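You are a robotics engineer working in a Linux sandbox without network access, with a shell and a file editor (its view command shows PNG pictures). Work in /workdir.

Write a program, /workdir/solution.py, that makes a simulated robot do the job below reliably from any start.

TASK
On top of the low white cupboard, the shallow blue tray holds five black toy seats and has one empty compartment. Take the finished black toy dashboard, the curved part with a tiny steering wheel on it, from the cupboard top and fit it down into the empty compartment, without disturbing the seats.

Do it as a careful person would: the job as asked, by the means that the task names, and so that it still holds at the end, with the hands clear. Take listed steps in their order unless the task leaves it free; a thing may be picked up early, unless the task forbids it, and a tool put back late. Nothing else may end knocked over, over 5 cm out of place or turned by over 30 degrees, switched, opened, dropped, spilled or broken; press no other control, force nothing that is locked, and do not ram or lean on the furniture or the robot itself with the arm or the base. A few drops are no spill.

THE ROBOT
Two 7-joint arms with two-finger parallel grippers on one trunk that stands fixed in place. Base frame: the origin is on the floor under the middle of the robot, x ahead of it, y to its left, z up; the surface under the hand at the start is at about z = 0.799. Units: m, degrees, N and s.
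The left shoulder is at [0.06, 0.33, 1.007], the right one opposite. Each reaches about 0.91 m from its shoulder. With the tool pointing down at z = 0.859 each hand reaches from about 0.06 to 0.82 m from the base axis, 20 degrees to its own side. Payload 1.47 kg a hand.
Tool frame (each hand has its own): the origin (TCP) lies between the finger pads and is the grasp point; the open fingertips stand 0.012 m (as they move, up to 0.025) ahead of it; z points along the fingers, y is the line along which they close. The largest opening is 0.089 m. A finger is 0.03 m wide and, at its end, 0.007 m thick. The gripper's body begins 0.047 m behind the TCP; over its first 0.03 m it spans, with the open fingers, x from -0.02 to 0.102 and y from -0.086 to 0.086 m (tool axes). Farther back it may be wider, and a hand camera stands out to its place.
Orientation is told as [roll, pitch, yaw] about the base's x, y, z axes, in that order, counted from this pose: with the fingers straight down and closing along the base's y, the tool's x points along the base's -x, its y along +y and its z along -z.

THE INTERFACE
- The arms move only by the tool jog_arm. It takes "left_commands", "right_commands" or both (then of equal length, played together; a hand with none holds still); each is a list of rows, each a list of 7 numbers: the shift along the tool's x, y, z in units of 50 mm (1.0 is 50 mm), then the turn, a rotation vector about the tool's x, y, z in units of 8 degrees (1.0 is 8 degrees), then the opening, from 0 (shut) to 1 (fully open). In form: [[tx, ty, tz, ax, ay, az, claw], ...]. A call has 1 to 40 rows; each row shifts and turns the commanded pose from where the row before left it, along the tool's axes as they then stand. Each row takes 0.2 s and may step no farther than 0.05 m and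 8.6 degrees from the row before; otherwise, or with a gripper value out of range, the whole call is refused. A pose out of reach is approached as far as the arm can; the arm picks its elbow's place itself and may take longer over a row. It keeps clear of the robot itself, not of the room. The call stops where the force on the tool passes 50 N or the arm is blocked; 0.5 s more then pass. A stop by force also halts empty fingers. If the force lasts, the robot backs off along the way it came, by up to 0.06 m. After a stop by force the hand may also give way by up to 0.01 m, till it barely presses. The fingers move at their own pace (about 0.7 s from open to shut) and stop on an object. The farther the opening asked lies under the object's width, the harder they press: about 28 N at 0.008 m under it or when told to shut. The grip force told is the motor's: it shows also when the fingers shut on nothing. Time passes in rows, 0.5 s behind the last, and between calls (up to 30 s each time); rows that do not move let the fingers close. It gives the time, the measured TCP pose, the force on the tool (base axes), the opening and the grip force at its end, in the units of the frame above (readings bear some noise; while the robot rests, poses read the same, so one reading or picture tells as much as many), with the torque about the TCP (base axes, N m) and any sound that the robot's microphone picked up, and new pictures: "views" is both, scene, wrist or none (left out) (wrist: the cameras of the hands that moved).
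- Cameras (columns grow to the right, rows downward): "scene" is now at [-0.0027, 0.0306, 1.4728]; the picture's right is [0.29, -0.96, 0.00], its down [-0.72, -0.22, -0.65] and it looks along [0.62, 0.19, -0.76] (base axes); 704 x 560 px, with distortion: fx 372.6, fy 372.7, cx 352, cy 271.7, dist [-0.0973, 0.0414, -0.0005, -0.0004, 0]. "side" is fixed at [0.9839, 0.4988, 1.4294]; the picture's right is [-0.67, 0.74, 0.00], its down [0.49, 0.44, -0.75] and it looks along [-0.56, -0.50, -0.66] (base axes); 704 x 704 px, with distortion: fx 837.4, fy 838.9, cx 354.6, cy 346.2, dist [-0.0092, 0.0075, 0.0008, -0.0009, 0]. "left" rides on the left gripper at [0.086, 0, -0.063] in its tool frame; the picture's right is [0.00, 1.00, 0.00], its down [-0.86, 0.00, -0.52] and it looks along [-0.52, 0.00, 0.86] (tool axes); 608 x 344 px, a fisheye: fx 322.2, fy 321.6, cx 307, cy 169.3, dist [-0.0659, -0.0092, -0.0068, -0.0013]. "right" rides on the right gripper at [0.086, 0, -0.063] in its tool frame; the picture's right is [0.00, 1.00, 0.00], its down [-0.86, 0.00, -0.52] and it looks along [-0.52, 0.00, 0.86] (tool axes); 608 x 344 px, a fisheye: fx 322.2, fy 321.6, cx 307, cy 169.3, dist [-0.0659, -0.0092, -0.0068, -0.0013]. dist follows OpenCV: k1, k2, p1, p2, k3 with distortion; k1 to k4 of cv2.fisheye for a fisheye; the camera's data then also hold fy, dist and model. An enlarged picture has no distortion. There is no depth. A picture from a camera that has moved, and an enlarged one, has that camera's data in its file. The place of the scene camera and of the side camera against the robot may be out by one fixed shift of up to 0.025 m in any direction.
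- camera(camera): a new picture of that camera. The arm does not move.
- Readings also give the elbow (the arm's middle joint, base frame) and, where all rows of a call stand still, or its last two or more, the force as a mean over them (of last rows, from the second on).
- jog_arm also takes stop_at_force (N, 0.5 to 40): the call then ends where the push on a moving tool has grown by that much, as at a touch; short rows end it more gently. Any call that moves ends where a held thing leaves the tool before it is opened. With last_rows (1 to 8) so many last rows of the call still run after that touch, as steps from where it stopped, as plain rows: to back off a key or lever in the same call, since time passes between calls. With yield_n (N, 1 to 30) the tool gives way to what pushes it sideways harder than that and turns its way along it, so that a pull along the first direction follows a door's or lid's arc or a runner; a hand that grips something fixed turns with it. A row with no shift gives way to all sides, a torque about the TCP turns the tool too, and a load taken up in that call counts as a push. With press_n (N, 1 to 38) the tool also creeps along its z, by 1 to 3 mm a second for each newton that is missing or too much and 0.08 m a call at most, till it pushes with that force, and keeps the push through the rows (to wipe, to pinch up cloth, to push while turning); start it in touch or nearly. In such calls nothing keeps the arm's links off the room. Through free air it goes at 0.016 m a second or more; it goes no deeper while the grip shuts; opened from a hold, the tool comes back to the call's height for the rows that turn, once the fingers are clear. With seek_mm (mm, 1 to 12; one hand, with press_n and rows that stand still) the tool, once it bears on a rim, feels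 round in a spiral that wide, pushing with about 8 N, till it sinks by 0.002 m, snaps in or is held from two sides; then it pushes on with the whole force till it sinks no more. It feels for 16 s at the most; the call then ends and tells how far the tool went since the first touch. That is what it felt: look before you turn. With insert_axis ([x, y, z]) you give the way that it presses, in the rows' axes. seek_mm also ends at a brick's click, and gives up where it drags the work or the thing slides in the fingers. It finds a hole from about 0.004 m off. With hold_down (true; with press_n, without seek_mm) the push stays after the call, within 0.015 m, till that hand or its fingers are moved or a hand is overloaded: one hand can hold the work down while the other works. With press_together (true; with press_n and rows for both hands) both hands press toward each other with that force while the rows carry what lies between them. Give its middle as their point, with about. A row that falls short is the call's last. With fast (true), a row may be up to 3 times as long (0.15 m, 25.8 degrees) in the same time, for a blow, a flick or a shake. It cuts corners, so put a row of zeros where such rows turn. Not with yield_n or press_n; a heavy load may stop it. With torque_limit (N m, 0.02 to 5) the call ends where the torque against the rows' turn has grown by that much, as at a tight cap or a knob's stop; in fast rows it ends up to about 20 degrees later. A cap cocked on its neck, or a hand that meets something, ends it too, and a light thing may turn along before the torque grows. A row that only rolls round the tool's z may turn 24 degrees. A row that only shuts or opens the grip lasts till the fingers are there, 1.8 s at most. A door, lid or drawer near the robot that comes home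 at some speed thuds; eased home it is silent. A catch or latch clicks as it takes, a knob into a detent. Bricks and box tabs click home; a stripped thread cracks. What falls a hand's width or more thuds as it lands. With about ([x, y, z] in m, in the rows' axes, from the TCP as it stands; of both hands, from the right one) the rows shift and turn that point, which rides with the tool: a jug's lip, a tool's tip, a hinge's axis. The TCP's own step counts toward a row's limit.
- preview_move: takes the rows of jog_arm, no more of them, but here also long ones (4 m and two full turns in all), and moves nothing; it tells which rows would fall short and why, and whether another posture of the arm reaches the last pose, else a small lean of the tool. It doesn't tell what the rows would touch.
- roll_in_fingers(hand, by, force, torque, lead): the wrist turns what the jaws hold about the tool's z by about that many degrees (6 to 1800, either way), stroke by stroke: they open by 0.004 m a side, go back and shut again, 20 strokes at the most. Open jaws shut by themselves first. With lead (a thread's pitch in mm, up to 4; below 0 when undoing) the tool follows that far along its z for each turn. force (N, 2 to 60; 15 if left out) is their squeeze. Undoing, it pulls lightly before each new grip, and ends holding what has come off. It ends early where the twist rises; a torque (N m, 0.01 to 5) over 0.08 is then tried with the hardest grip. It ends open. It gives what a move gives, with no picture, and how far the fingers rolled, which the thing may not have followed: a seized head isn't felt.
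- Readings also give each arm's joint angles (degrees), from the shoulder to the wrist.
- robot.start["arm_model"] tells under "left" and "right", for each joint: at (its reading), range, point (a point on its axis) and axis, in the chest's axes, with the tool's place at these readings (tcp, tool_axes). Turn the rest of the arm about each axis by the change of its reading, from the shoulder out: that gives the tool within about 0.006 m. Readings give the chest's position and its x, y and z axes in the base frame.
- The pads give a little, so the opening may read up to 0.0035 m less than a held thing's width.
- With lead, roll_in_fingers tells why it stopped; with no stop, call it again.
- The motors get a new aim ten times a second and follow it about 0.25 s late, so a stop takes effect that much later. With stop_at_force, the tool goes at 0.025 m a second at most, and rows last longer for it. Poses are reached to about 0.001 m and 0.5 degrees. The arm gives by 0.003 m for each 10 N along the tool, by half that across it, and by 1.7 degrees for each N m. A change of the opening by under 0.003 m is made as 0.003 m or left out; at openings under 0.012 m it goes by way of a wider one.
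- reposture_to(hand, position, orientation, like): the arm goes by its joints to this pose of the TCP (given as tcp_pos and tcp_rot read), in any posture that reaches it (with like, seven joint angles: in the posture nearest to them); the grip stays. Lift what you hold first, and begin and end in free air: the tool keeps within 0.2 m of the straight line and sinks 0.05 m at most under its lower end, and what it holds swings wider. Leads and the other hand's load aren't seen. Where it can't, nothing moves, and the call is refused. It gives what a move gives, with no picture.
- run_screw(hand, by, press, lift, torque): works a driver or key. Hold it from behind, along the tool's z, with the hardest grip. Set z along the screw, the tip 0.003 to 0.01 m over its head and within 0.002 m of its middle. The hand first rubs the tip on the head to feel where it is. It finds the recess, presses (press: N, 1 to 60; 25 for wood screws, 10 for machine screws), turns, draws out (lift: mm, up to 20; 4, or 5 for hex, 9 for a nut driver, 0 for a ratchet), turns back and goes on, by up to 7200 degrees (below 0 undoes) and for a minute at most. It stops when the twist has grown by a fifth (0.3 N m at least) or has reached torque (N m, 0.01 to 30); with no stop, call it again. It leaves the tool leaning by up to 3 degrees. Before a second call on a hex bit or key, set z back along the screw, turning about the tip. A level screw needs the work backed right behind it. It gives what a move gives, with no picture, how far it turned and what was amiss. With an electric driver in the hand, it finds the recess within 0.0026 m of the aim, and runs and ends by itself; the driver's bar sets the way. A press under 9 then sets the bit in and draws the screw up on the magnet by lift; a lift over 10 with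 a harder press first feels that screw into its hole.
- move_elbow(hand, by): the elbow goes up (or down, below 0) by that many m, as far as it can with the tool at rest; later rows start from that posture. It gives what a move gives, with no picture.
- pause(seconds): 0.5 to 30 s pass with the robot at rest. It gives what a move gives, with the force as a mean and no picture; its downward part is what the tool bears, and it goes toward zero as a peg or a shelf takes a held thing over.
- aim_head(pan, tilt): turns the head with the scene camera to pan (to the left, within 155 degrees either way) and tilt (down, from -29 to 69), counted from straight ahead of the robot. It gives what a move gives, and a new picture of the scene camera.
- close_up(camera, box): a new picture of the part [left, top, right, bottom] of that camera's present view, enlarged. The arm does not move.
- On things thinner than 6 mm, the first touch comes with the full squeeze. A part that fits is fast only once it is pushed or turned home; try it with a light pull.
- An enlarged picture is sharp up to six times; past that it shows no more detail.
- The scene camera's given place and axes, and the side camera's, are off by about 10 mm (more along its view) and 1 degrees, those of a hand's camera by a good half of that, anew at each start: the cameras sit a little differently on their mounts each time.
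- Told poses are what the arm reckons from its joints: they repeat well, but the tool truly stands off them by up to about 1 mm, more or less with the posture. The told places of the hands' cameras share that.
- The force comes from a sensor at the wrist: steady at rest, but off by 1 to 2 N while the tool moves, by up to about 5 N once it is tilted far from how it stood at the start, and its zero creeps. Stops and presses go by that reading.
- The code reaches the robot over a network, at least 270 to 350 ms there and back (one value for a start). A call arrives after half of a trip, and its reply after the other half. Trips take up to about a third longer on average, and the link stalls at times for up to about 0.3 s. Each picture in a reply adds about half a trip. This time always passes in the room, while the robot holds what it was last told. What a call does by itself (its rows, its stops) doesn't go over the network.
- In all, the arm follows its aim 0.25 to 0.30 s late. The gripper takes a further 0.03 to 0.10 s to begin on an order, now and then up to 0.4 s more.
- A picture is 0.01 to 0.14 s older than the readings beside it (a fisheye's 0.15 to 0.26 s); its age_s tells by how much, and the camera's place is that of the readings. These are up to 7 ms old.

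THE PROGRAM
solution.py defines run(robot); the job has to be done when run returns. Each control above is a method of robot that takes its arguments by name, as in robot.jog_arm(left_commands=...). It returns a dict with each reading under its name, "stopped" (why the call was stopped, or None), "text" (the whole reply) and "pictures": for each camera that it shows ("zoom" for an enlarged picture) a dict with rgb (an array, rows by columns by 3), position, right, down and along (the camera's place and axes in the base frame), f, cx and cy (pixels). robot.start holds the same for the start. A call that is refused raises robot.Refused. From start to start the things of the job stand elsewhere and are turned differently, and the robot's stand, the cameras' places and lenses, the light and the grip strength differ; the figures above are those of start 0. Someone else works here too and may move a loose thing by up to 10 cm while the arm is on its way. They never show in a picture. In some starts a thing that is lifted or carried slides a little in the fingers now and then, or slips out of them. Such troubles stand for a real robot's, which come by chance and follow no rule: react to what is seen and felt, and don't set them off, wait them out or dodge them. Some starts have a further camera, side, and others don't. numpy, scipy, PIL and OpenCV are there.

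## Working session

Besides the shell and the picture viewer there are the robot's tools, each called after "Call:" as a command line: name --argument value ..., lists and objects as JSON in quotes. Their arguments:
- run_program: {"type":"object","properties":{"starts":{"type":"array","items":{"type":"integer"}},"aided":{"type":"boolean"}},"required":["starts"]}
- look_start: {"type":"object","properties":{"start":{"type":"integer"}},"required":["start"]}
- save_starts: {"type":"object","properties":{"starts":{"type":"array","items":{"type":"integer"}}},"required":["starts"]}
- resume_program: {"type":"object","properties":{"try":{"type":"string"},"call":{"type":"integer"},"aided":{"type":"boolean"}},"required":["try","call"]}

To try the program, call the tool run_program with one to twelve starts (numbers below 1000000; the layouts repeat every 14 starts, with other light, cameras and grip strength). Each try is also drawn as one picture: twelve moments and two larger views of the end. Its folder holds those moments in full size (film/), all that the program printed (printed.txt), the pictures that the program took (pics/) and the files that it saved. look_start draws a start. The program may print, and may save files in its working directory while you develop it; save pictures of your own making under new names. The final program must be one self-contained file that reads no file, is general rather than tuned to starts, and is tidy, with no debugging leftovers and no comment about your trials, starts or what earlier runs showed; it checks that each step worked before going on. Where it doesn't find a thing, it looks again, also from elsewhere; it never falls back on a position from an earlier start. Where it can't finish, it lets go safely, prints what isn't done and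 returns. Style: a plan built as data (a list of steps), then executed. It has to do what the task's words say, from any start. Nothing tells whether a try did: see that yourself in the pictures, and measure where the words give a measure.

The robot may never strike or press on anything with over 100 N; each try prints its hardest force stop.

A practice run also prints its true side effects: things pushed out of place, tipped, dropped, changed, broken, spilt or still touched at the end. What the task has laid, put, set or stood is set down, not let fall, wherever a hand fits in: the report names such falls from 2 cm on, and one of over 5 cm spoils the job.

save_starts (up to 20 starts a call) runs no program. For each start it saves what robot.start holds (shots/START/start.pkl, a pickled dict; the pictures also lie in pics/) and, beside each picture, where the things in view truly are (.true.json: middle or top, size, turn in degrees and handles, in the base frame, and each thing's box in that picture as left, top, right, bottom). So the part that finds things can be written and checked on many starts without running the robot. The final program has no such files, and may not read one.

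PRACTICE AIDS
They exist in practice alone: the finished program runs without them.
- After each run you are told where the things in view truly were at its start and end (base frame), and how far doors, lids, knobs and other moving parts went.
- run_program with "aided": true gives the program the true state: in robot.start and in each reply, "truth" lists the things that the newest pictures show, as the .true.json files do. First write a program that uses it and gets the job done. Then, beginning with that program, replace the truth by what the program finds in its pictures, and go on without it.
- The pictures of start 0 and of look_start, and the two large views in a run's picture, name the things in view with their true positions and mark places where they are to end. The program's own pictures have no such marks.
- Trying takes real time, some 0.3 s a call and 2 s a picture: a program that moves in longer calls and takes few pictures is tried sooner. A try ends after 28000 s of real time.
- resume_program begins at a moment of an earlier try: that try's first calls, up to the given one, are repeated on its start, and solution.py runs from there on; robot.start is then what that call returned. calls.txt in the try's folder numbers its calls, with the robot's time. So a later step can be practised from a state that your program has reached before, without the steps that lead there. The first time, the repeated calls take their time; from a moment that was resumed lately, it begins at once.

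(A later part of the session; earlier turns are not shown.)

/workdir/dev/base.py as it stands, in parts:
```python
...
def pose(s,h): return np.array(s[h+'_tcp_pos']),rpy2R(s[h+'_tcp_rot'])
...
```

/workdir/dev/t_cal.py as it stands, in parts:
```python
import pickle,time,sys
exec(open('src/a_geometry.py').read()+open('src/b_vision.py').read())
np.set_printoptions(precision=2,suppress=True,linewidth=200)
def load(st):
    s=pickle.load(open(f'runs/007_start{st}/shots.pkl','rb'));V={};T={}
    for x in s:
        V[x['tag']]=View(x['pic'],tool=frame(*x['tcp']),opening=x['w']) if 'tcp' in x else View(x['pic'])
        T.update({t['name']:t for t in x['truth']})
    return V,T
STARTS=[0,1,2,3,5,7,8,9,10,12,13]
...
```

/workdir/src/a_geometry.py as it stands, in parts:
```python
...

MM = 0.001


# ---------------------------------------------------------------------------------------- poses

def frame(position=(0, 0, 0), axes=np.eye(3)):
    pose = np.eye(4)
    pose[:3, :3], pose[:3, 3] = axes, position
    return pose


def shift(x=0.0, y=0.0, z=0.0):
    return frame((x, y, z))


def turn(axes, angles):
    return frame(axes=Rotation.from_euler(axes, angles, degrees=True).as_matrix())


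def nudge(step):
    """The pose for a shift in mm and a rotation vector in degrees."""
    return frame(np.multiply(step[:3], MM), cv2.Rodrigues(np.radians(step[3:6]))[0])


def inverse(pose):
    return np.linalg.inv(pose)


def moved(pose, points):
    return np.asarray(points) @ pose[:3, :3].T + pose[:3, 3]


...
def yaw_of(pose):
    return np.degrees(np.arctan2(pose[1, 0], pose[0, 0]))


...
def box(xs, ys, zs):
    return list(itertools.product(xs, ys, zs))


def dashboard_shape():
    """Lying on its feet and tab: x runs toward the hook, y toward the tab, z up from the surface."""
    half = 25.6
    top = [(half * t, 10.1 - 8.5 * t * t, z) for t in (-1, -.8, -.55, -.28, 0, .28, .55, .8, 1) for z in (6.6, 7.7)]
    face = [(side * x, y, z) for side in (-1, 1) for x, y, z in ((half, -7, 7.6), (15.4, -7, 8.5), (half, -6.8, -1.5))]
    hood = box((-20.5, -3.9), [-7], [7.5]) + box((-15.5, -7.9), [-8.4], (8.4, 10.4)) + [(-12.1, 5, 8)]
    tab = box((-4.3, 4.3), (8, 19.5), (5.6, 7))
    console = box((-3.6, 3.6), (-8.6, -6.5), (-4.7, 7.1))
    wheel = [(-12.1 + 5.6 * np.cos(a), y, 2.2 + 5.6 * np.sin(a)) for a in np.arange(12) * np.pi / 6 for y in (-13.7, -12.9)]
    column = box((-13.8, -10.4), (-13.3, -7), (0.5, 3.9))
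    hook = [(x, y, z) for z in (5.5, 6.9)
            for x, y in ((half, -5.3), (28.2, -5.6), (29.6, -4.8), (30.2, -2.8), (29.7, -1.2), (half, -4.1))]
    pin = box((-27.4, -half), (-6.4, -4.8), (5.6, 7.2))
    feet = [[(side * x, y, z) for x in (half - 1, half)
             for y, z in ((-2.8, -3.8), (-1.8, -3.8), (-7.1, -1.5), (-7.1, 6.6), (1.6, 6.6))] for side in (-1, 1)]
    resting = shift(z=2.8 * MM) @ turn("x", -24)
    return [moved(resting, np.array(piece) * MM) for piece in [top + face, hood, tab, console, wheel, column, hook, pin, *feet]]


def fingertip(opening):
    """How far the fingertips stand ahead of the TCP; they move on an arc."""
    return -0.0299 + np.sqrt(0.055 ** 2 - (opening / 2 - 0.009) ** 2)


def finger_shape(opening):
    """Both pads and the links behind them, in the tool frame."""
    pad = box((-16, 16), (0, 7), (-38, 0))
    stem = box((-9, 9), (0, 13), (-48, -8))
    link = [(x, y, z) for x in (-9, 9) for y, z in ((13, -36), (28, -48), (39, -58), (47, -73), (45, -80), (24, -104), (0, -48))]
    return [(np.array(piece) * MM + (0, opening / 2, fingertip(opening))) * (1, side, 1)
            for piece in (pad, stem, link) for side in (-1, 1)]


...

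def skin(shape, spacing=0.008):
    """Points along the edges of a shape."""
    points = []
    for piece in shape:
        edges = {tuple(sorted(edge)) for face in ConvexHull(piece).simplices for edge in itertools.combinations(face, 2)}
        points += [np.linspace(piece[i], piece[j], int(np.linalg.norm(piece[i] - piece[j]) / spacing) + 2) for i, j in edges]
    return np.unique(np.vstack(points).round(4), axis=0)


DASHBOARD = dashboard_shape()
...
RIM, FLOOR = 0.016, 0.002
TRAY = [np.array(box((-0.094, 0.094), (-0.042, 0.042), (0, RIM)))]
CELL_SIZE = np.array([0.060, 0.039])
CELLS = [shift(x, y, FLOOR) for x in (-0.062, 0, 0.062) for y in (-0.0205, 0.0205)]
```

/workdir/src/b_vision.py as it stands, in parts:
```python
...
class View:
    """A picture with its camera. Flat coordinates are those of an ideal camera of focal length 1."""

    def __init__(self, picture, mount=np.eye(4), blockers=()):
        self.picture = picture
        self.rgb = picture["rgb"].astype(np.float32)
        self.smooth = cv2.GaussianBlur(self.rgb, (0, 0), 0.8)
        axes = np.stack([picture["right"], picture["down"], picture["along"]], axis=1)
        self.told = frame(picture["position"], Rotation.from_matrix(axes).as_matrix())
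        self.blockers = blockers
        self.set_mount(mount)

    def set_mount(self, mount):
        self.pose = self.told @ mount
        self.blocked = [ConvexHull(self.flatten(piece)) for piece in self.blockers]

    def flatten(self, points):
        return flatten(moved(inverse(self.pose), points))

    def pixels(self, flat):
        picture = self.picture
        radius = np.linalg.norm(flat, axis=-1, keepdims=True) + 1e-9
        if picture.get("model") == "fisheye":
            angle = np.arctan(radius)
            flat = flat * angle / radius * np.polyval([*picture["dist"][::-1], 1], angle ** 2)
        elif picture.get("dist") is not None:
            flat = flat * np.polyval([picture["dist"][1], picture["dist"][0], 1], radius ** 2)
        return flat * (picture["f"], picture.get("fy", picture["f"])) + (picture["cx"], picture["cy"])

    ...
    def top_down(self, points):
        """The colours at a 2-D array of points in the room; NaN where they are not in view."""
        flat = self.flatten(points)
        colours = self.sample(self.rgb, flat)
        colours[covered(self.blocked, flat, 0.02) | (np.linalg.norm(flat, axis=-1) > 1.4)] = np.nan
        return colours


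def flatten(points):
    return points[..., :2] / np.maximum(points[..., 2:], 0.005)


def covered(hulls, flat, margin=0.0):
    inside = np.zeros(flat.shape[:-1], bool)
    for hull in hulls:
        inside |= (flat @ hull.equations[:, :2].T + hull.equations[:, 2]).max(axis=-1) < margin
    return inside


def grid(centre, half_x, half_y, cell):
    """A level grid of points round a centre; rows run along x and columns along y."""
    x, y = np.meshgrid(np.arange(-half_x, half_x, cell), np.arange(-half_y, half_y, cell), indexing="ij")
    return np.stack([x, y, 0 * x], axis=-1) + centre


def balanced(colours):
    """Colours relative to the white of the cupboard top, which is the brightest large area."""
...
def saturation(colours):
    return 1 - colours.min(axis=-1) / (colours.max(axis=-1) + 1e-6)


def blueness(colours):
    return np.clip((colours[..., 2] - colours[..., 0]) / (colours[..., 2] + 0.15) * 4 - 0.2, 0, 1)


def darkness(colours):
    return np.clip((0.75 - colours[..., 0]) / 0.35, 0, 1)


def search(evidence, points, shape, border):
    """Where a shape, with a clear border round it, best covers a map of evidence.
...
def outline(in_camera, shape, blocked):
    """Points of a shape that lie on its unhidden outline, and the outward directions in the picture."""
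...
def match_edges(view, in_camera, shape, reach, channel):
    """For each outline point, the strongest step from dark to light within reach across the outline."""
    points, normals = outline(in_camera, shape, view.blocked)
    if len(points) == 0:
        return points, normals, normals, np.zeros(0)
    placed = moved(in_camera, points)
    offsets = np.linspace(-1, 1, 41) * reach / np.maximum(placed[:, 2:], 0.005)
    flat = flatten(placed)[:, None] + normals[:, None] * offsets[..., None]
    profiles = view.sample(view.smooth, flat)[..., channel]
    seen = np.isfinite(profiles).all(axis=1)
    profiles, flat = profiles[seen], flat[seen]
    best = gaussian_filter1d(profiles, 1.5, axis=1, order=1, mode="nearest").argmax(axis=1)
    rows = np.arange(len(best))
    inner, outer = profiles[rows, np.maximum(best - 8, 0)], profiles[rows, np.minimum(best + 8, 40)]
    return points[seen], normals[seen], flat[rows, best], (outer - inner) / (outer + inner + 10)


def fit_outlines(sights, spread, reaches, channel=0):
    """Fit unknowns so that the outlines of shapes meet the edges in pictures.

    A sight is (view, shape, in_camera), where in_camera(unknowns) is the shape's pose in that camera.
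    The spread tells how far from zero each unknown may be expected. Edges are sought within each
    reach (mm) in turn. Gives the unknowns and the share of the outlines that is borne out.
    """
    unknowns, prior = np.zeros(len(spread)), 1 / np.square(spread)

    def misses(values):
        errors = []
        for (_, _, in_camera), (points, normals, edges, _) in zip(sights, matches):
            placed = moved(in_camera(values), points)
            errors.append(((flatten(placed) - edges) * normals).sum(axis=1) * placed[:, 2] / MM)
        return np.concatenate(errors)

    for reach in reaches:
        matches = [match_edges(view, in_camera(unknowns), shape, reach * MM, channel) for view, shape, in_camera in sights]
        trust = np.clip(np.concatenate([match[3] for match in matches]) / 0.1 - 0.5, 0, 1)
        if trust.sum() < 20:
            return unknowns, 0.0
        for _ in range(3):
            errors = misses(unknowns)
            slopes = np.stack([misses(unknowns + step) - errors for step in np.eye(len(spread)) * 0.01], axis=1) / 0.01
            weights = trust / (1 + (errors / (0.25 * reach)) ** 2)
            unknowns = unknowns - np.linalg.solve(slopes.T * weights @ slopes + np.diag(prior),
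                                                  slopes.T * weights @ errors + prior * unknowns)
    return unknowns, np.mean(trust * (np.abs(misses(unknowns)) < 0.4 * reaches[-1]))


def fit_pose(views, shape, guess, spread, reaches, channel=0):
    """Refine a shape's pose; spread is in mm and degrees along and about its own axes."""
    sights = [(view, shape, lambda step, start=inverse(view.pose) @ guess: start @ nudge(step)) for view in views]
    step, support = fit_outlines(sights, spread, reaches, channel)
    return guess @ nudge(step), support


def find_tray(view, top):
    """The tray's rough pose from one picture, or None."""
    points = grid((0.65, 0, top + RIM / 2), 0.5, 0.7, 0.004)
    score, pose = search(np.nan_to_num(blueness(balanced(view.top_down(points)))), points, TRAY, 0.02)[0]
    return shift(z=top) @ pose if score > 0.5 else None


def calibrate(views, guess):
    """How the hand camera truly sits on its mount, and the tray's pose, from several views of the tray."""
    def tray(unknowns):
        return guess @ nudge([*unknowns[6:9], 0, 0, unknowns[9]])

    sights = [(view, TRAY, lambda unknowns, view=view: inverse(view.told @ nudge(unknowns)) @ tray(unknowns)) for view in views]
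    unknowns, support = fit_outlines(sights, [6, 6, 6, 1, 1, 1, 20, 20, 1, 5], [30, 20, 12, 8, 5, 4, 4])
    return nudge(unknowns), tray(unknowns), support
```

View /workdir/viz/a.png

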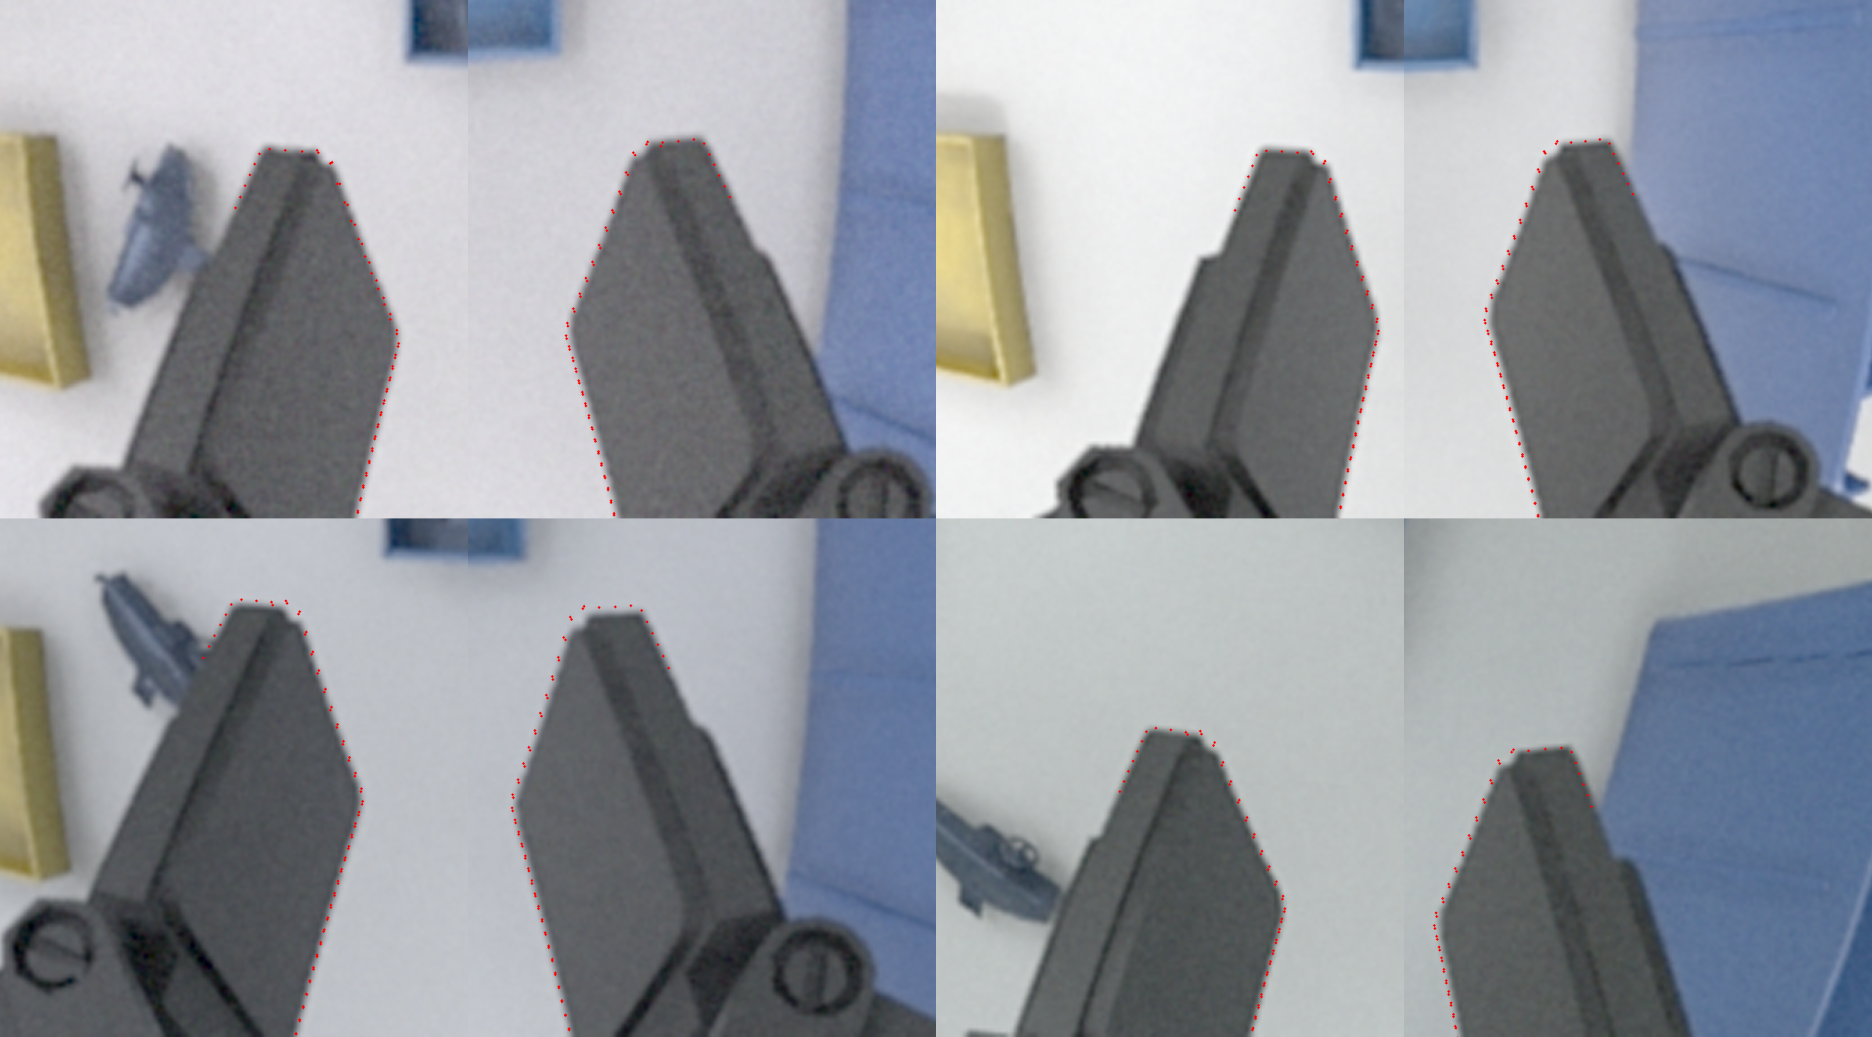

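```bash
cd /workdir; python3 - <<'E'
s=open('src/a_geometry.py').read()
a=s.index('def finger_shape');b=s.index('def skin')
s=s[:a]+'''def on_both_fingers(pieces, opening):
    return [(np.array(piece) * MM + (0, opening / 2, fingertip(opening))) * (1, side, 1) for piece in pieces for side in (-1, 1)]


def pad_shape(opening):
    return on_both_fingers([box((-14.7, 14.7), (0, 7.7), (-38, -1))], opening)


def link_shape(opening):
    stem = box((-9, 9), (3, 13), (-48, -8))
    link = [(x, y, z) for x in (-9, 9) for y, z in ((13, -36), (28, -48), (39, -58), (47, -73), (45, -80), (24, -104), (0, -48))]
    return on_both_fingers([stem, link], opening)


def hand_shape(opening):
    """Fingers, gripper body, cable plug and wrist, in the tool frame."""
    body = box((-22, 22), (-51, 51), [-47]) + box((-37, 37), (-51, 51), [-150])
    plug = box((-53, -30), (-18, 18), (-118, -80))
    wrist = [(50 * np.cos(a), 50 * np.sin(a), z) for a in np.arange(8) * np.pi / 4 for z in (-300, -170)]
    return pad_shape(opening) + link_shape(opening) + [np.array(piece) * MM for piece in (body, plug, wrist)]


'''+s[b:]
s=s.replace("(0, RIM)))]","(0, RIM - MM)))]")
open('src/a_geometry.py','w').write(s)
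s=open('src/b_vision.py').read()
s=s.replace('''    """A picture with its camera. Flat coordinates are those of an ideal camera of focal length 1."""

    def __init__(self, picture, mount=np.eye(4), blockers=()):
        self.picture = picture
        self.rgb = picture["rgb"].astype(np.float32)
        self.smooth = cv2.GaussianBlur(self.rgb, (0, 0), 0.8)
        axes = np.stack([picture["right"], picture["down"], picture["along"]], axis=1)
        self.told = frame(picture["position"], Rotation.from_matrix(axes).as_matrix())
        self.blockers = blockers
        self.set_mount(mount)

    def set_mount(self, mount):
        self.pose = self.told @ mount
        self.blocked = [ConvexHull(self.flatten(piece)) for piece in self.blockers]
''','''    """A picture with its camera. Flat coordinates are those of an ideal camera of focal length 1.

    The mount corrects the camera's told pose. For the hand camera, the tool's pose and the opening
    tell where the fingers block the view.
    """

    def __init__(self, picture, mount=np.eye(4), tool=None, opening=0.0):
        self.picture, self.tool, self.opening = picture, tool, opening
        self.rgb = picture["rgb"].astype(np.float32)
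        self.light = cv2.GaussianBlur((self.rgb / 255) ** 1.6, (0, 0), 0.8)
        axes = np.stack([picture["right"], picture["down"], picture["along"]], axis=1)
        self.told = frame(picture["position"], Rotation.from_matrix(axes).as_matrix())
        self.set_mount(mount)

    def set_mount(self, mount, with_pads=True):
        self.pose, self.blocked = self.told @ mount, []
        if self.tool is not None:
            fingers = link_shape(self.opening) + (pad_shape(self.opening) if with_pads else [])
            self.blocked = [ConvexHull(self.flatten(moved(self.tool, piece))) for piece in fingers]
''')
s=s.replace("view.smooth","view.light").replace("(outer + inner + 10)","(outer + inner + 0.02)").replace("/ 0.1 - 0.5, 0, 1)","/ 0.15 - 0.5, 0, 1)")
a=s.index('def calibrate')
open('src/b_vision.py','w').write(s[:a])
E
cat >> src/b_vision.py <<'E'
def calibrate(views, tray):
    """How the hand camera truly sits on its mount, and the tray's pose, from several views of the tray.

    The tray alone brings the camera close; the finger pads then tie it to the hand.
    """
    def camera(unknowns, view):
        return inverse(view.told @ mount @ nudge(unknowns))

    def tray_pose(unknowns):
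        return tray @ nudge([*unknowns[6:9], 0, 0, unknowns[9]])

    on_tray = [(view, TRAY, lambda u, view=view: camera(u, view) @ tray_pose(u)) for view in views]
    on_pads = [(view, pad_shape(view.opening), lambda u, view=view: camera(u, view) @ view.tool) for view in views]
    mount = np.eye(4)
    for sights, reaches in ((on_tray, [30, 20, 12, 8, 5]), (on_tray + on_pads, [5, 4, 3, 3])):
        for view in views:
            view.set_mount(mount, with_pads=sights is on_tray)
        unknowns, support = fit_outlines(sights, [6, 6, 6, 1, 1, 1, 20, 20, 0.5, 5], reaches)
        mount, tray = mount @ nudge(unknowns), tray_pose(unknowns)
    for view in views:
        view.set_mount(mount)
    return mount, tray, support


def cell_clutter(view, tray):
    """For each compartment, the share of its middle that is not plain tray blue."""
    shares = []
    for cell in CELLS:
        colours = view.top_down(moved(tray @ cell, grid((0, 0, 0.006), 0.02, 0.011, MM)))
        shares.append(np.mean(~(colours[..., 2] - colours[..., 0] > 0.35 * colours[..., 2] + 5)))
    return np.array(shares)


class Room:
    """What stands on the cupboard top: wherever no view shows bare top, something stands."""

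    CELL = 0.002
    LOW, TALL = 0.021, 0.13

    def __init__(self, views, tray):
        self.top = tray[2, 3]
        self.points = grid((0.65, 0, self.top), 0.5, 0.7, self.CELL)
        white = bare = yellow = np.zeros(self.points.shape[:2], bool)
        for view in views:
            colours = cv2.blur(balanced(view.top_down(self.points)), (2, 2))
            light, tint = colours.min(axis=-1), saturation(colours)
            white = white | (light > 0.75) & (tint < 0.08)
            bare = bare | (light > 0.6) & (tint < 0.18)
            yellow = yellow | (colours[..., 2] < 0.6 * colours[..., 0]) & (colours[..., 1] > 0.25)
        _, labels, stats, _ = cv2.connectedComponentsWithStats(cv2.erode(white.astype(np.uint8), np.ones((5, 5))))
        largest = labels == 1 + stats[1:, cv2.CC_STAT_AREA].argmax()
        corners = cv2.boxPoints(cv2.minAreaRect(cv2.findNonZero(largest.astype(np.uint8))))
        self.surface = cv2.fillConvexPoly(np.zeros(largest.shape, np.uint8), corners.astype(np.int32), 1) > 0
        self.taken, self.dish = self.surface & ~bare, yellow
E
python3 dev/t_cal.py
```

```text
Traceback (most recent call last):
  File "/workdir/dev/t_cal.py", line 19, in <module>
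    r=Room([V[k] for k in 'BCAD'],t)
  File "<string>", line 381, in __init__
ValueError: attempt to get argmax of an empty sequence
```

View /workdir/viz/a.png

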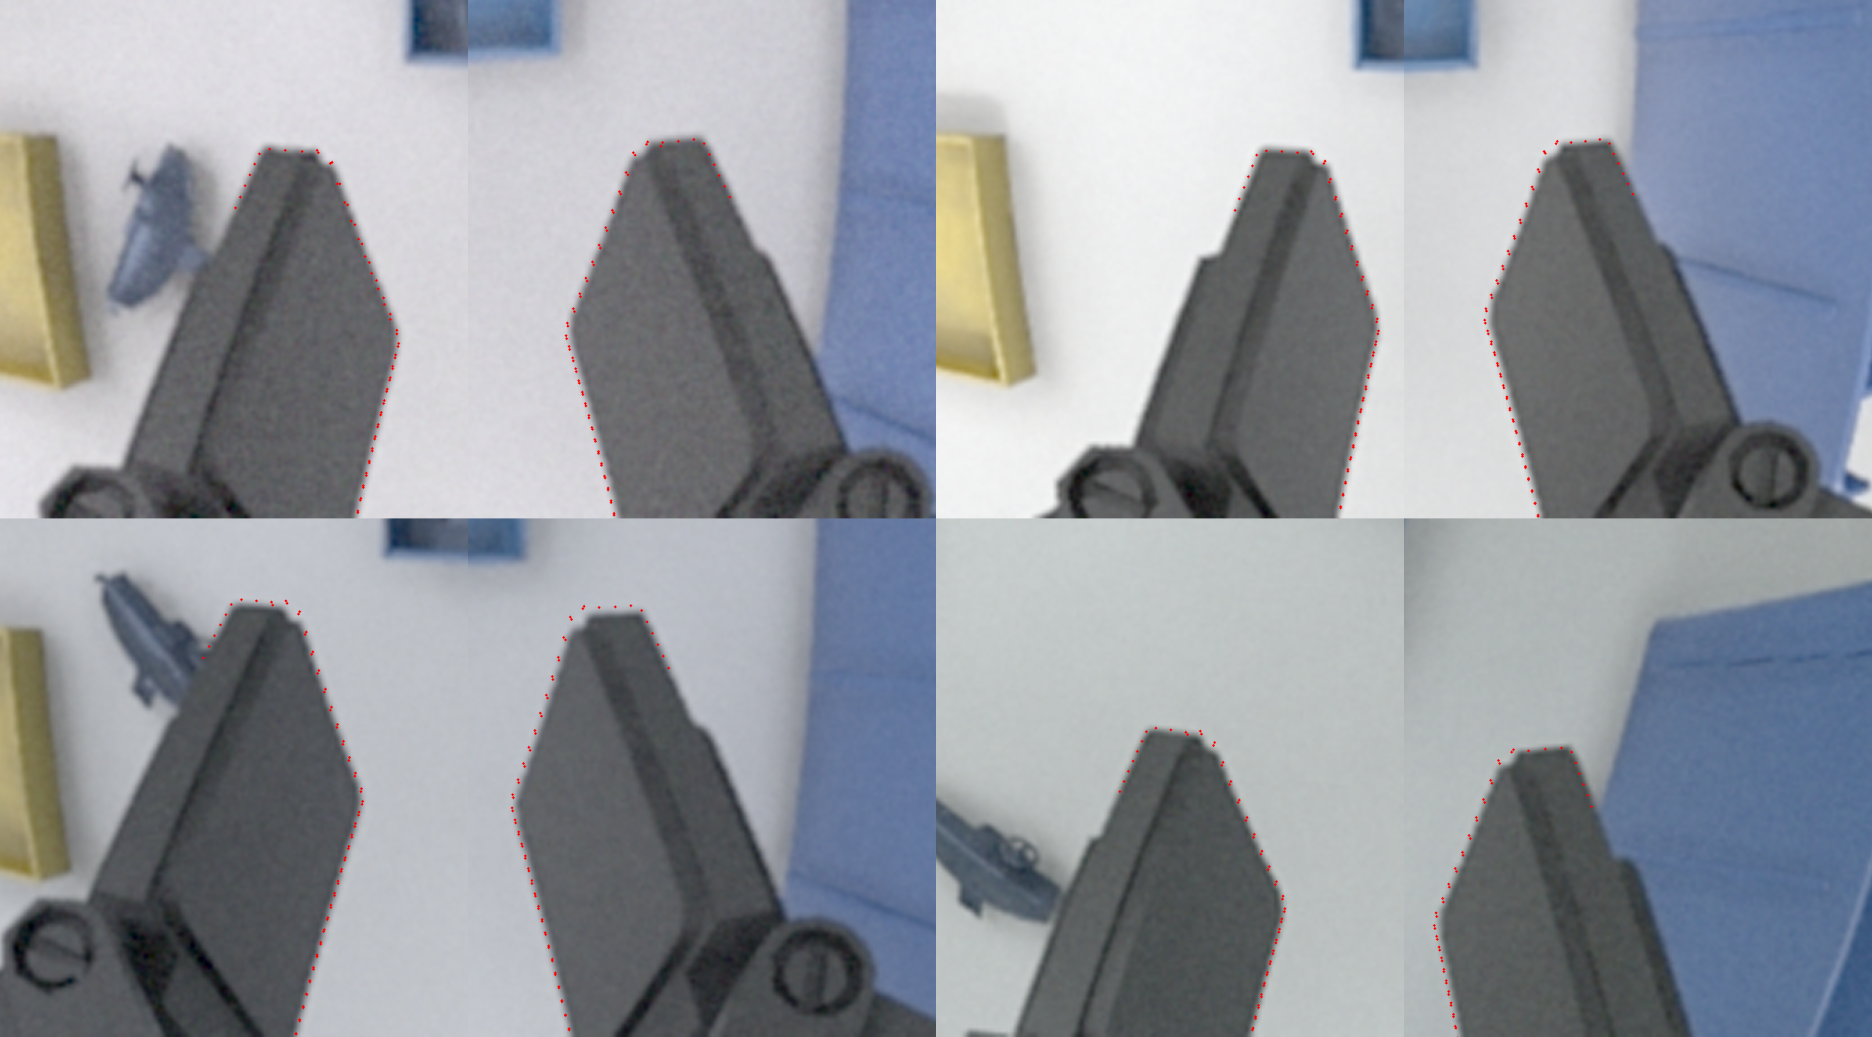

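```bash
cd /workdir; sed -i 's/cv2.blur(balanced(view.top_down(self.points)), (2, 2))/cv2.GaussianBlur(balanced(view.top_down(self.points)), (3, 3), 0.6)/' src/b_vision.py; python3 dev/t_cal.py
```

```text
0 fit [ 0.51 -0.9  -0.32] 90.14 0.92 mount [-1.97 -1.88  0.05] [-0.06 -0.05  0.41] [0.66 0.   0.66 0.69 0.72 0.77] 1.8
1 fit [ 1.06 -0.6   0.28] 90.04 0.88 mount [ 3.63 -3.25  9.43] [ 0.11 -0.36 -0.23] [0.51 0.   0.64 0.71 0.68 0.74] 1.8
2 fit [1.13 0.16 0.06] 89.89 0.91 mount [0.79 5.36 8.08] [-0.04  1.12 -0.11] [0.76 0.   0.82 0.87 0.89 0.9 ] 1.7
3 fit [-0.3  -0.06 -0.  ] 90.16 0.88 mount [ 3.06  2.34 -0.93] [ 0.23  0.09 -0.5 ] [0.79 0.   0.82 0.87 0.9  0.91] 1.6
5 fit [ 0.63 -0.93  0.4 ] 90.01 0.88 mount [ -5.24  -3.87 -11.39] [-0.01  0.4   0.17] [0.71 0.   0.76 0.84 0.79 0.87] 1.6
7 fit [ 0.17 -1.06 -0.36] 89.95 0.91 mount [ 2.04  3.67 -4.81] [ 0.4   0.3  -0.11] [0.41 0.   0.36 0.26 0.23 0.11] 1.6
8 fit [-0.8  -0.28 -0.75] 90.16 0.91 mount [ 0.49 -2.18  6.32] [-0.15 -0.12 -0.03] [0.69 0.   0.68 0.76 0.72 0.78] 1.6
9 fit [ 0.37 -0.96  0.06] 90.36 0.94 mount [ 3.75 -9.65 -0.49] [ 0.14  0.17 -0.56] [0.6  0.   0.67 0.58 0.52 0.56] 1.6
10 fit [ 1.26 -1.81  1.02] 90.01 0.94 mount [ 0.07 -0.62  5.91] [ 0.05  0.75 -0.35] [0.88 0.01 0.9  0.92 0.99 0.98] 1.6
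12 fit [ 0.62 -0.79 -0.41] 89.93 0.91 mount [-4.16  3.3   5.29] [ 0.08  0.1  -0.51] [0.69 0.   0.77 0.85 0.78 0.86] 1.7
13 fit [ 0.59 -0.55 -0.39] 89.9 0.86 mount [-2.42  4.57 -4.69] [-0.57  0.09 -0.69] [0.2  0.   0.29 0.24 0.17 0.17] 1.7
```

View /workdir/viz/a.png

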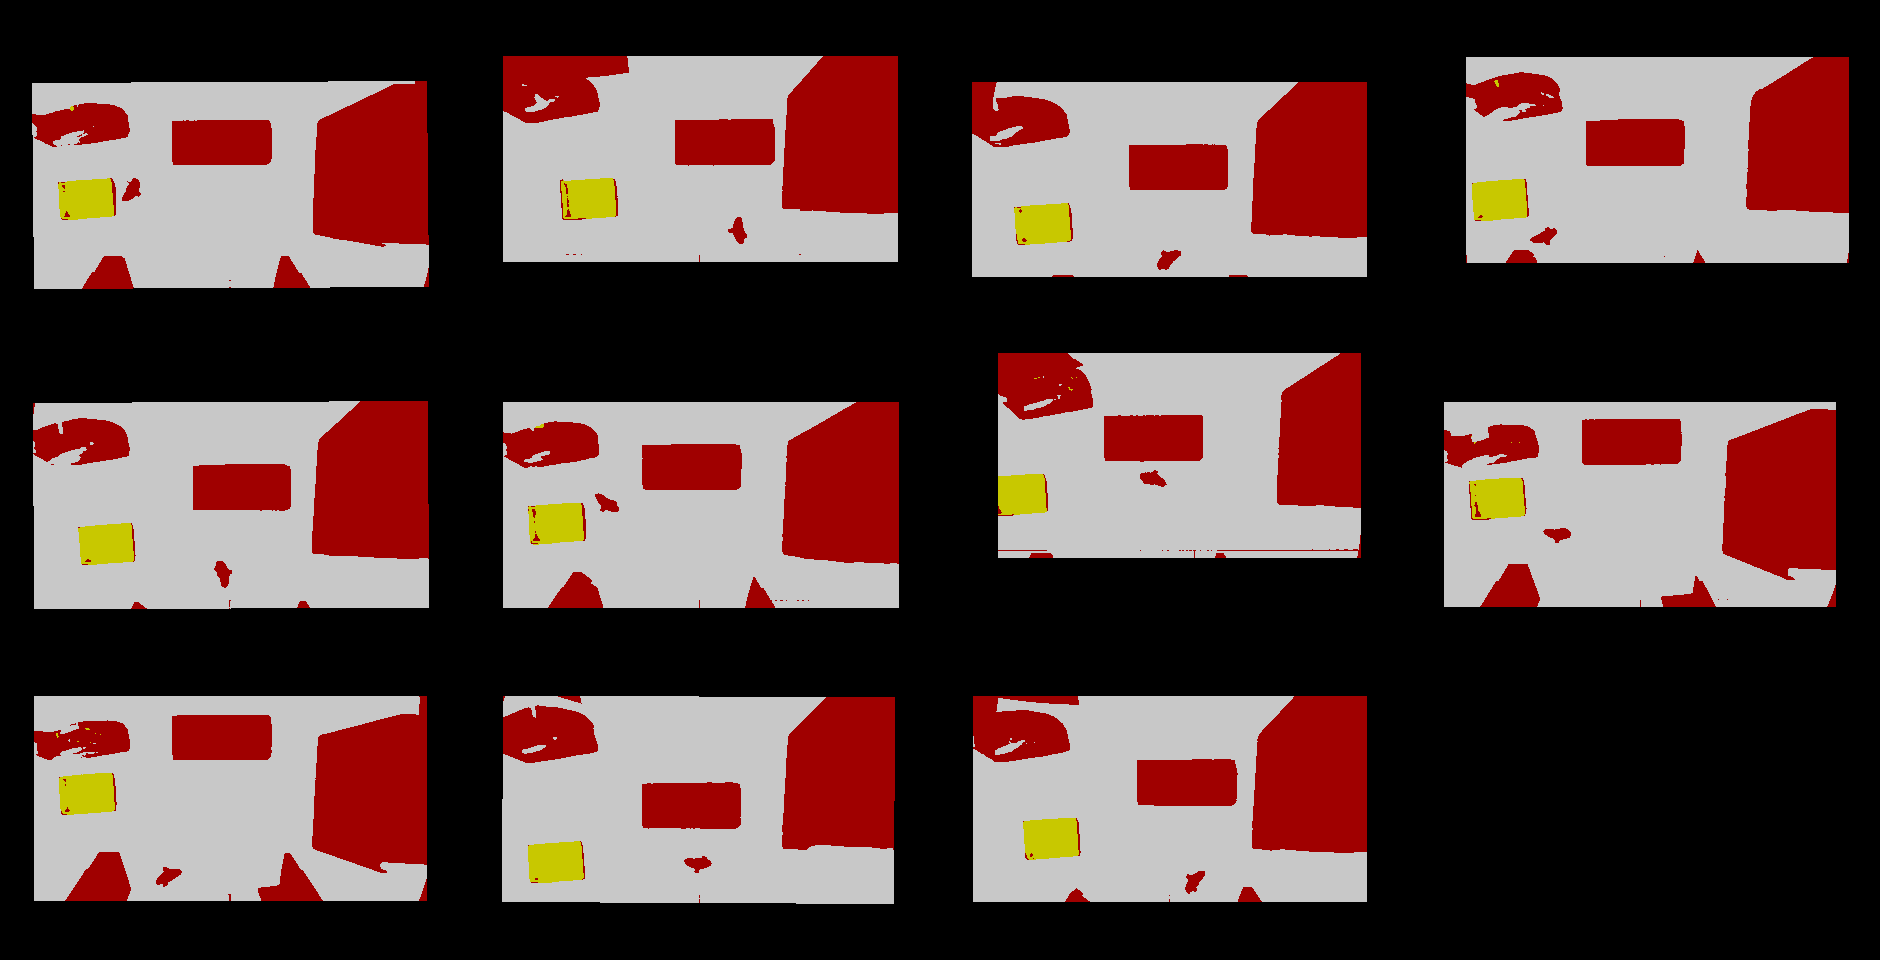

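```bash
cd /workdir; python3 - <<'E'
s=open('src/b_vision.py').read()
a=s.index('def cell_clutter')
open('src/b_vision.py','w').write(s[:a])
E
cat >> src/b_vision.py <<'E'
def cell_blue(view, tray):
    """How blue the middle of each compartment looks; a seat in it hides the blue floor."""
    middles = [view.top_down(moved(tray @ cell, grid((0, 0, 0.008), 0.016, 0.008, MM))) for cell in CELLS]
    return np.array([np.mean(colours[..., 2] - colours[..., 0]) for colours in middles])


def find_dashboard(view, room, centre, half_size):
    """The pose of the dashboard where it lies on the cupboard top near a centre, and its support."""
    points = grid((centre[0], centre[1], room.top + 0.007), half_size, half_size, half_size / 100)
    evidence = np.nan_to_num(darkness(balanced(view.top_down(points)))) * room.is_open(points)
    matches = search(evidence, points, DASHBOARD, 0.007)
    if matches[0][0] < 0.3:
        return None, 0.0
    best = shift(z=room.top) @ matches[0][1]
    guesses = [best @ turn("z", yaw) for yaw in (0, 180)]
    return max((fit_lying([view], guess, [6, 4, 2.5, 1.5]) for guess in guesses), key=lambda fit: fit[1])


def fit_lying(views, guess, reaches):
    return fit_pose(views, DASHBOARD, guess, [10, 10, 0.001, 0.001, 0.001, 15], reaches)


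class Room:
    """What stands on the cupboard top: wherever no view shows the bare top, something stands.

    The tray and the yellow dish are low; anything else counts as tall.
    """

    CELL = 0.002
    LOW, TALL = 0.021, 0.13

    def __init__(self, views, tray):
        self.top = tray[2, 3]
        self.points = grid((0.65, 0, self.top), 0.5, 0.7, self.CELL)
        white = bare = yellow = np.zeros(self.points.shape[:2], bool)
        for view in views:
            colours = cv2.GaussianBlur(balanced(view.top_down(self.points)), (3, 3), 0.6)
            light, tint = colours.min(axis=-1), saturation(colours)
            white = white | (light > 0.75) & (tint < 0.08)
            bare = bare | (light > 0.6) & (tint < 0.2)
            yellow = yellow | (colours[..., 2] < 0.6 * colours[..., 0]) & (colours[..., 1] > 0.25)
        _, labels, stats, _ = cv2.connectedComponentsWithStats(binary_opening(white, iterations=2).astype(np.uint8))
        largest = labels == 1 + stats[1:, cv2.CC_STAT_AREA].argmax()
        corners = cv2.boxPoints(cv2.minAreaRect(cv2.findNonZero(largest.astype(np.uint8))))
        self.surface = cv2.fillConvexPoly(np.zeros(largest.shape, np.uint8), corners.astype(np.int32), 1) > 0
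        self.taken = binary_opening(self.surface & ~bare, iterations=2)
        self.dish = binary_dilation(binary_opening(yellow & self.taken, iterations=4), iterations=8)
        self.tray = self.under(tray, TRAY, 0.002)

    def under(self, pose, shape, margin):
        """The cells of the map that lie under a shape."""
        return covered([ConvexHull(moved(pose, np.vstack(shape))[:, :2])], self.points[..., :2], margin)

    def at(self, layer, points):
        cells = (points[..., :2] - self.points[0, 0, :2]) / self.CELL
        return map_coordinates(layer, np.moveaxis(cells, -1, 0), order=1, mode="nearest")

    def is_open(self, points):
        return self.at((self.surface & ~self.tray).astype(float), points)
E
sed -i 's/^from scipy.ndimage.*/from scipy.ndimage import binary_dilation, binary_opening, distance_transform_edt, gaussian_filter1d, map_coordinates/' src/a_geometry.py
cat > dev/t_dash.py <<'E'
exec(open('dev/t_cal.py').read().split("if __name__")[0])
cal=pickle.load(open('dev/cal.pkl','rb'));tiles=[]
def draw(v,pose,shape=DASHBOARD,im=None):
    if im is None: im=((v.rgb[...,::-1]/255)**.6*255).astype('uint8').copy()
    ic=inverse(v.pose)@pose;pts,nr=outline(ic,shape,v.blocked)
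    for q in v.pixels(flatten(moved(ic,pts))): cv2.circle(im,tuple(int(round(a)) for a in q),1,(0,0,255),-1)
    return im
for st in STARTS:
    V,T=load(st);m,t=cal[st];t0=time.time()
    for v in list(V.values())[1:]: v.set_mount(m)
    r=Room([V[k] for k in 'BCADE'],t);d=T['finished toy dashboard'];tp=frame(d['centre'])@turn('z',d['yaw'])
    o=[]
    for tag,c,h in(('D',(.65,.1),.3),('E',(.65,.1),.3),('Ez',d['centre'],.06)):
        p,s=find_dashboard(V[tag],r,c,h)
        o.append((tag,None) if p is None else (tag,(inverse(tp)@p)[:2,3]*1e3,round(yaw_of(inverse(tp)@p),1),round(s,2)))
    s2=fit_lying([V['Ez']],p@turn('z',180),[6,4,2.5,1.5])[1]
    print(st,cell_blue(V['A'],t).round(),*[a for b in o for a in b],round(s2,2),round(time.time()-t0,1))
    tiles.append(draw(V['Ez'],p)[130:480,130:480])
    if st==1:
        b=[k for k in T if 'bin' in k];print([T[k] for k in b])
        for x in(.64,.68,.72,.76,.8):
            i=int((x-.15)/.002);j=np.nonzero(r.taken[i]&(r.points[i,:,1]<-.105))[0].max();print(x,r.points[i,j,1].round(4),end='; ')
tiles.append(tiles[0]*0)
cv2.imwrite('viz/a.png',np.vstack([np.hstack(tiles[i:i+4]) for i in range(0,12,4)]))
E
python3 dev/t_dash.py
```

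```text
0 [14. 59. 15. 16. 21. 28.] D [-2.44 -2.36] -0.9 0.55 E [-2.5  -3.01] 0.1 0.85 Ez [-2.11 -2.38] -0.1 0.97 0.2 2.5
1 [13. 51. 12. 13. 14. 17.] D [-1.79 -4.82] 0.3 0.55 E [-1.45 -4.7 ] 0.4 0.82 Ez [-2.34 -4.82] 0.1 0.94 0.19 2.4
[{'name': 'parts bin', 'centre': [0.74, -0.2, 0.862], 'size': [0.15, 0.235, 0.125], 'yaw': -93.0, 'tilt': 0, 'foot_top_z': [0.8, 0.925], 'handles': [[0.626, -0.194, 0.865]]}]
0.64 -0.126; 0.68 -0.128; 0.72 -0.13; 0.76 -0.106; 0.8 -0.106; 2 [12. 51. 12. 12. 17. 21.] D [-2.04 -2.81] 0.1 0.72 E [-1.8  -3.06] 0.0 0.84 Ez [-2.07 -3.7 ] -0.0 0.94 0.17 2.4
3 [11. 48. 11. 13. 17. 23.] D [-2.87 -2.63] 0.2 0.58 E [-2.15 -3.5 ] 0.5 0.77 Ez [-2.67 -2.57] 0.4 0.96 0.19 2.5
5 [15. 61. 15. 15. 20. 24.] D [-2.28 -2.71] -0.2 0.69 E [-2.08 -2.84] -0.3 0.86 Ez [-1.36 -2.93] -0.4 0.97 0.2 2.4
7 [13. 52. 13. 15. 19. 25.] D [-3.04 -3.98] 0.7 0.6 E [-2.25 -3.65] 0.5 0.82 Ez [-3.03 -3.42] 0.5 0.94 0.19 2.4
8 [11. 48. 10. 11. 13. 16.] D [-1.59 -4.22] 0.7 0.75 E [-1.2  -3.93] -0.1 0.9 Ez [-0.71 -4.44] 0.1 0.97 0.2 2.3
9 [11. 44. 10. 12. 13. 15.] D [-4.47 -3.95] 0.9 0.68 E [-3.13 -4.65] 0.3 0.85 Ez [-3.99 -3.56] 0.4 0.96 0.18 2.3
10 [ 8. 37.  8.  9. 11. 15.] D [ 0.07 -2.82] -0.3 0.5 E [-0.69 -3.09] -0.3 0.87 Ez [-0.69 -3.88] -0.3 0.95 0.19 2.2
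12 [12. 52. 12. 13. 19. 24.] D [-2.51 -3.7 ] 0.2 0.56 E [-2.3  -3.67] 0.4 0.77 Ez [-2.65 -3.09] 0.5 0.96 0.19 2.2
13 [15. 58. 14. 16. 18. 21.] D [-1.71 -3.27] -0.7 0.61 E [-1.13 -3.32] -0.3 0.74 Ez [-1.38 -3.94] -0.4 0.94 0.21 2.2
```

```bash
cd /workdir; cat > dev/t_head.py <<'E'
exec(open('dev/t_cal.py').read().split("if __name__")[0])
tiles=[]
for st in STARTS:
    V,T=load(st);o=[]
    tr=np.array(T['front right cell of the blue packing tray']['top'])+[.0205,.062,-.002]
    for tag in ('head','A'):
        points = grid((0.65, 0, .808), 0.5, 0.7, 0.004);c=balanced(V[tag].top_down(points))
        e=np.nan_to_num(np.clip((c[...,2]-c[...,0])/(c[...,2]+.05)*5-.5,0,1))
        s,p=search(e,points,TRAY,.02)[0]
        e2=e*(np.linalg.norm((points-p[:3,3])[...,:2]/[.07,.12],axis=-1)>1.1)
        o+=[round(s,2),((p[:3,3]-tr)[:2]*1e3).round(),round(search(e2,points,TRAY,.02)[0][0],2)]
    print(st,*o)
E
python3 dev/t_head.py
```

```text
0 0.83 [-10.  -8.] 0.61 0.98 [-2. -4.] 0.53
1 0.64 [31.  1.] 0.58 0.85 [-5. -7.] 0.49
2 0.82 [-3.  7.] 0.62 0.85 [5. 3.] 0.48
3 0.77 [7. 8.] 0.6 0.94 [-1.  0.] 0.55
5 0.74 [ 29. -12.] 0.59 0.92 [-3. -8.] 0.49
7 0.53 [51. -4.] 0.48 0.96 [3. 0.] 0.52
8 0.71 [ 21. -19.] 0.52 0.92 [-3. -3.] 0.53
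9 0.74 [29. -4.] 0.61 0.99 [-11.  -4.] 0.58
10 0.58 [ 37. -20.] 0.52 0.9 [1. 0.] 0.57
12 0.66 [25.  8.] 0.61 0.91 [ 5. -4.] 0.58
13 0.78 [ -1. -10.] 0.61 0.96 [ 7. -2.] 0.5
```

```bash
cd /workdir; python3 - <<'E'
s=open('src/b_vision.py').read()
a=s.index('def find_tray');b=s.index('def calibrate')
s=s[:a]+'''def find_tray(view):
    """The tray's rough pose from one picture: the blue patch that has its size. None if there is none."""
    cell = 0.003
    points = grid((*WORK_MIDDLE, NOMINAL_TOP + RIM / 2), *WORK_HALF_SIZE, cell)
    colours = balanced(view.top_down(points))
    blue = colours[..., 2] - colours[..., 0] > 0.22 * colours[..., 2] + 0.01
    blue = binary_opening(binary_fill_holes(binary_closing(blue)), iterations=2)
    for contour in cv2.findContours(blue.astype(np.uint8), cv2.RETR_EXTERNAL, cv2.CHAIN_APPROX_SIMPLE)[0]:
        corners = points[0, 0, :2] + cv2.boxPoints(cv2.minAreaRect(contour))[:, ::-1] * cell
        width, length = sorted(np.diff(corners[:3], axis=0), key=np.linalg.norm)
        if 0.16 < np.linalg.norm(length) < 0.23 and 0.065 < np.linalg.norm(width) < 0.14:
            return shift(*corners.mean(axis=0), NOMINAL_TOP) @ turn("z", np.degrees(np.arctan2(length[1], length[0])))
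    return None


'''+s[b:]
a=s.index('def blueness');b=s.index('def darkness');s=s[:a]+s[b:]
s=s.replace("grid((0.65, 0, self.top), 0.5, 0.7, self.CELL)","grid((*WORK_MIDDLE, self.top), *WORK_HALF_SIZE, self.CELL)")
open('src/b_vision.py','w').write(s)
s=open('src/a_geometry.py').read()
s=s.replace("from scipy.ndimage import binary_dilation, binary_opening, distance_transform_edt, gaussian_filter1d, map_coordinates","from scipy.ndimage import (binary_closing, binary_dilation, binary_fill_holes, binary_opening, distance_transform_edt,\n                           gaussian_filter1d, map_coordinates)")
s=s.replace("MM = 0.001\n","MM = 0.001\nNOMINAL_TOP = 0.7995                                  # height of the cupboard top\nWORK_MIDDLE, WORK_HALF_SIZE = (0.65, 0.0), (0.5, 0.7)  # the area in front of the robot that is searched\n")
s=s.replace("    pin = box((-27.4, -half), (-6.4, -4.8), (5.6, 7.2))\n","").replace("hook, pin, *feet","hook, *feet")
open('src/a_geometry.py','w').write(s)
E
cat > dev/t_head.py <<'E'
exec(open('dev/t_cal.py').read().split("if __name__")[0])
for st in STARTS:
    V,T=load(st);o=[]
    tr=np.array(T['front right cell of the blue packing tray']['top'])+[.0205,.062,-.002]
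    for tag in ('head','A','B','C'):
        p=find_tray(V[tag]);o+=[None] if p is None else [((p[:3,3]-tr)[:2]*1e3).round(),round(yaw_of(p))]
    print(st,*o)
E
python3 dev/t_head.py
```

```text
0 [-7. -8.] 88 [ 0. -4.] 91 [-1. -1.] 91 [ 3. -5.] 90
1 [29.  1.] 90 [-2. -2.] 90 [6. 1.] 90 [-2. -5.] 90
2 [-3.  7.] 89 [9. 7.] 90 [ 11. -11.] 90 [0. 7.] 90
3 [7. 9.] 90 [2. 4.] 90 [ 6. -5.] 90 [-1.  1.] 90
5 [33. -9.] 90 [-3. -5.] 90 [0. 2.] 90 [ 3. -9.] 90
7 [67. -4.] 90 [3. 4.] 90 [ 6. -5.] 90 [-2.  1.] 90
8 [ 26. -14.] 90 [-1. -2.] 90 [-1.  1.] 90 [-1. -2.] 90
9 [29. -3.] 90 [-9.  1.] 90 [10.  8.] 90 [-10.  -8.] 90
10 [ 51. -16.] 90 [1. 2.] 90 [ 9. -4.] 90 [-2. -2.] 90
12 [24.  8.] 90 [ 5. -5.] 90 [-4. -4.] 90 [ 8. -2.] 90
13 [-0. -8.] 91 [10. -1.] 88 [ -3. -10.] 89 [10.  3.] 90
```

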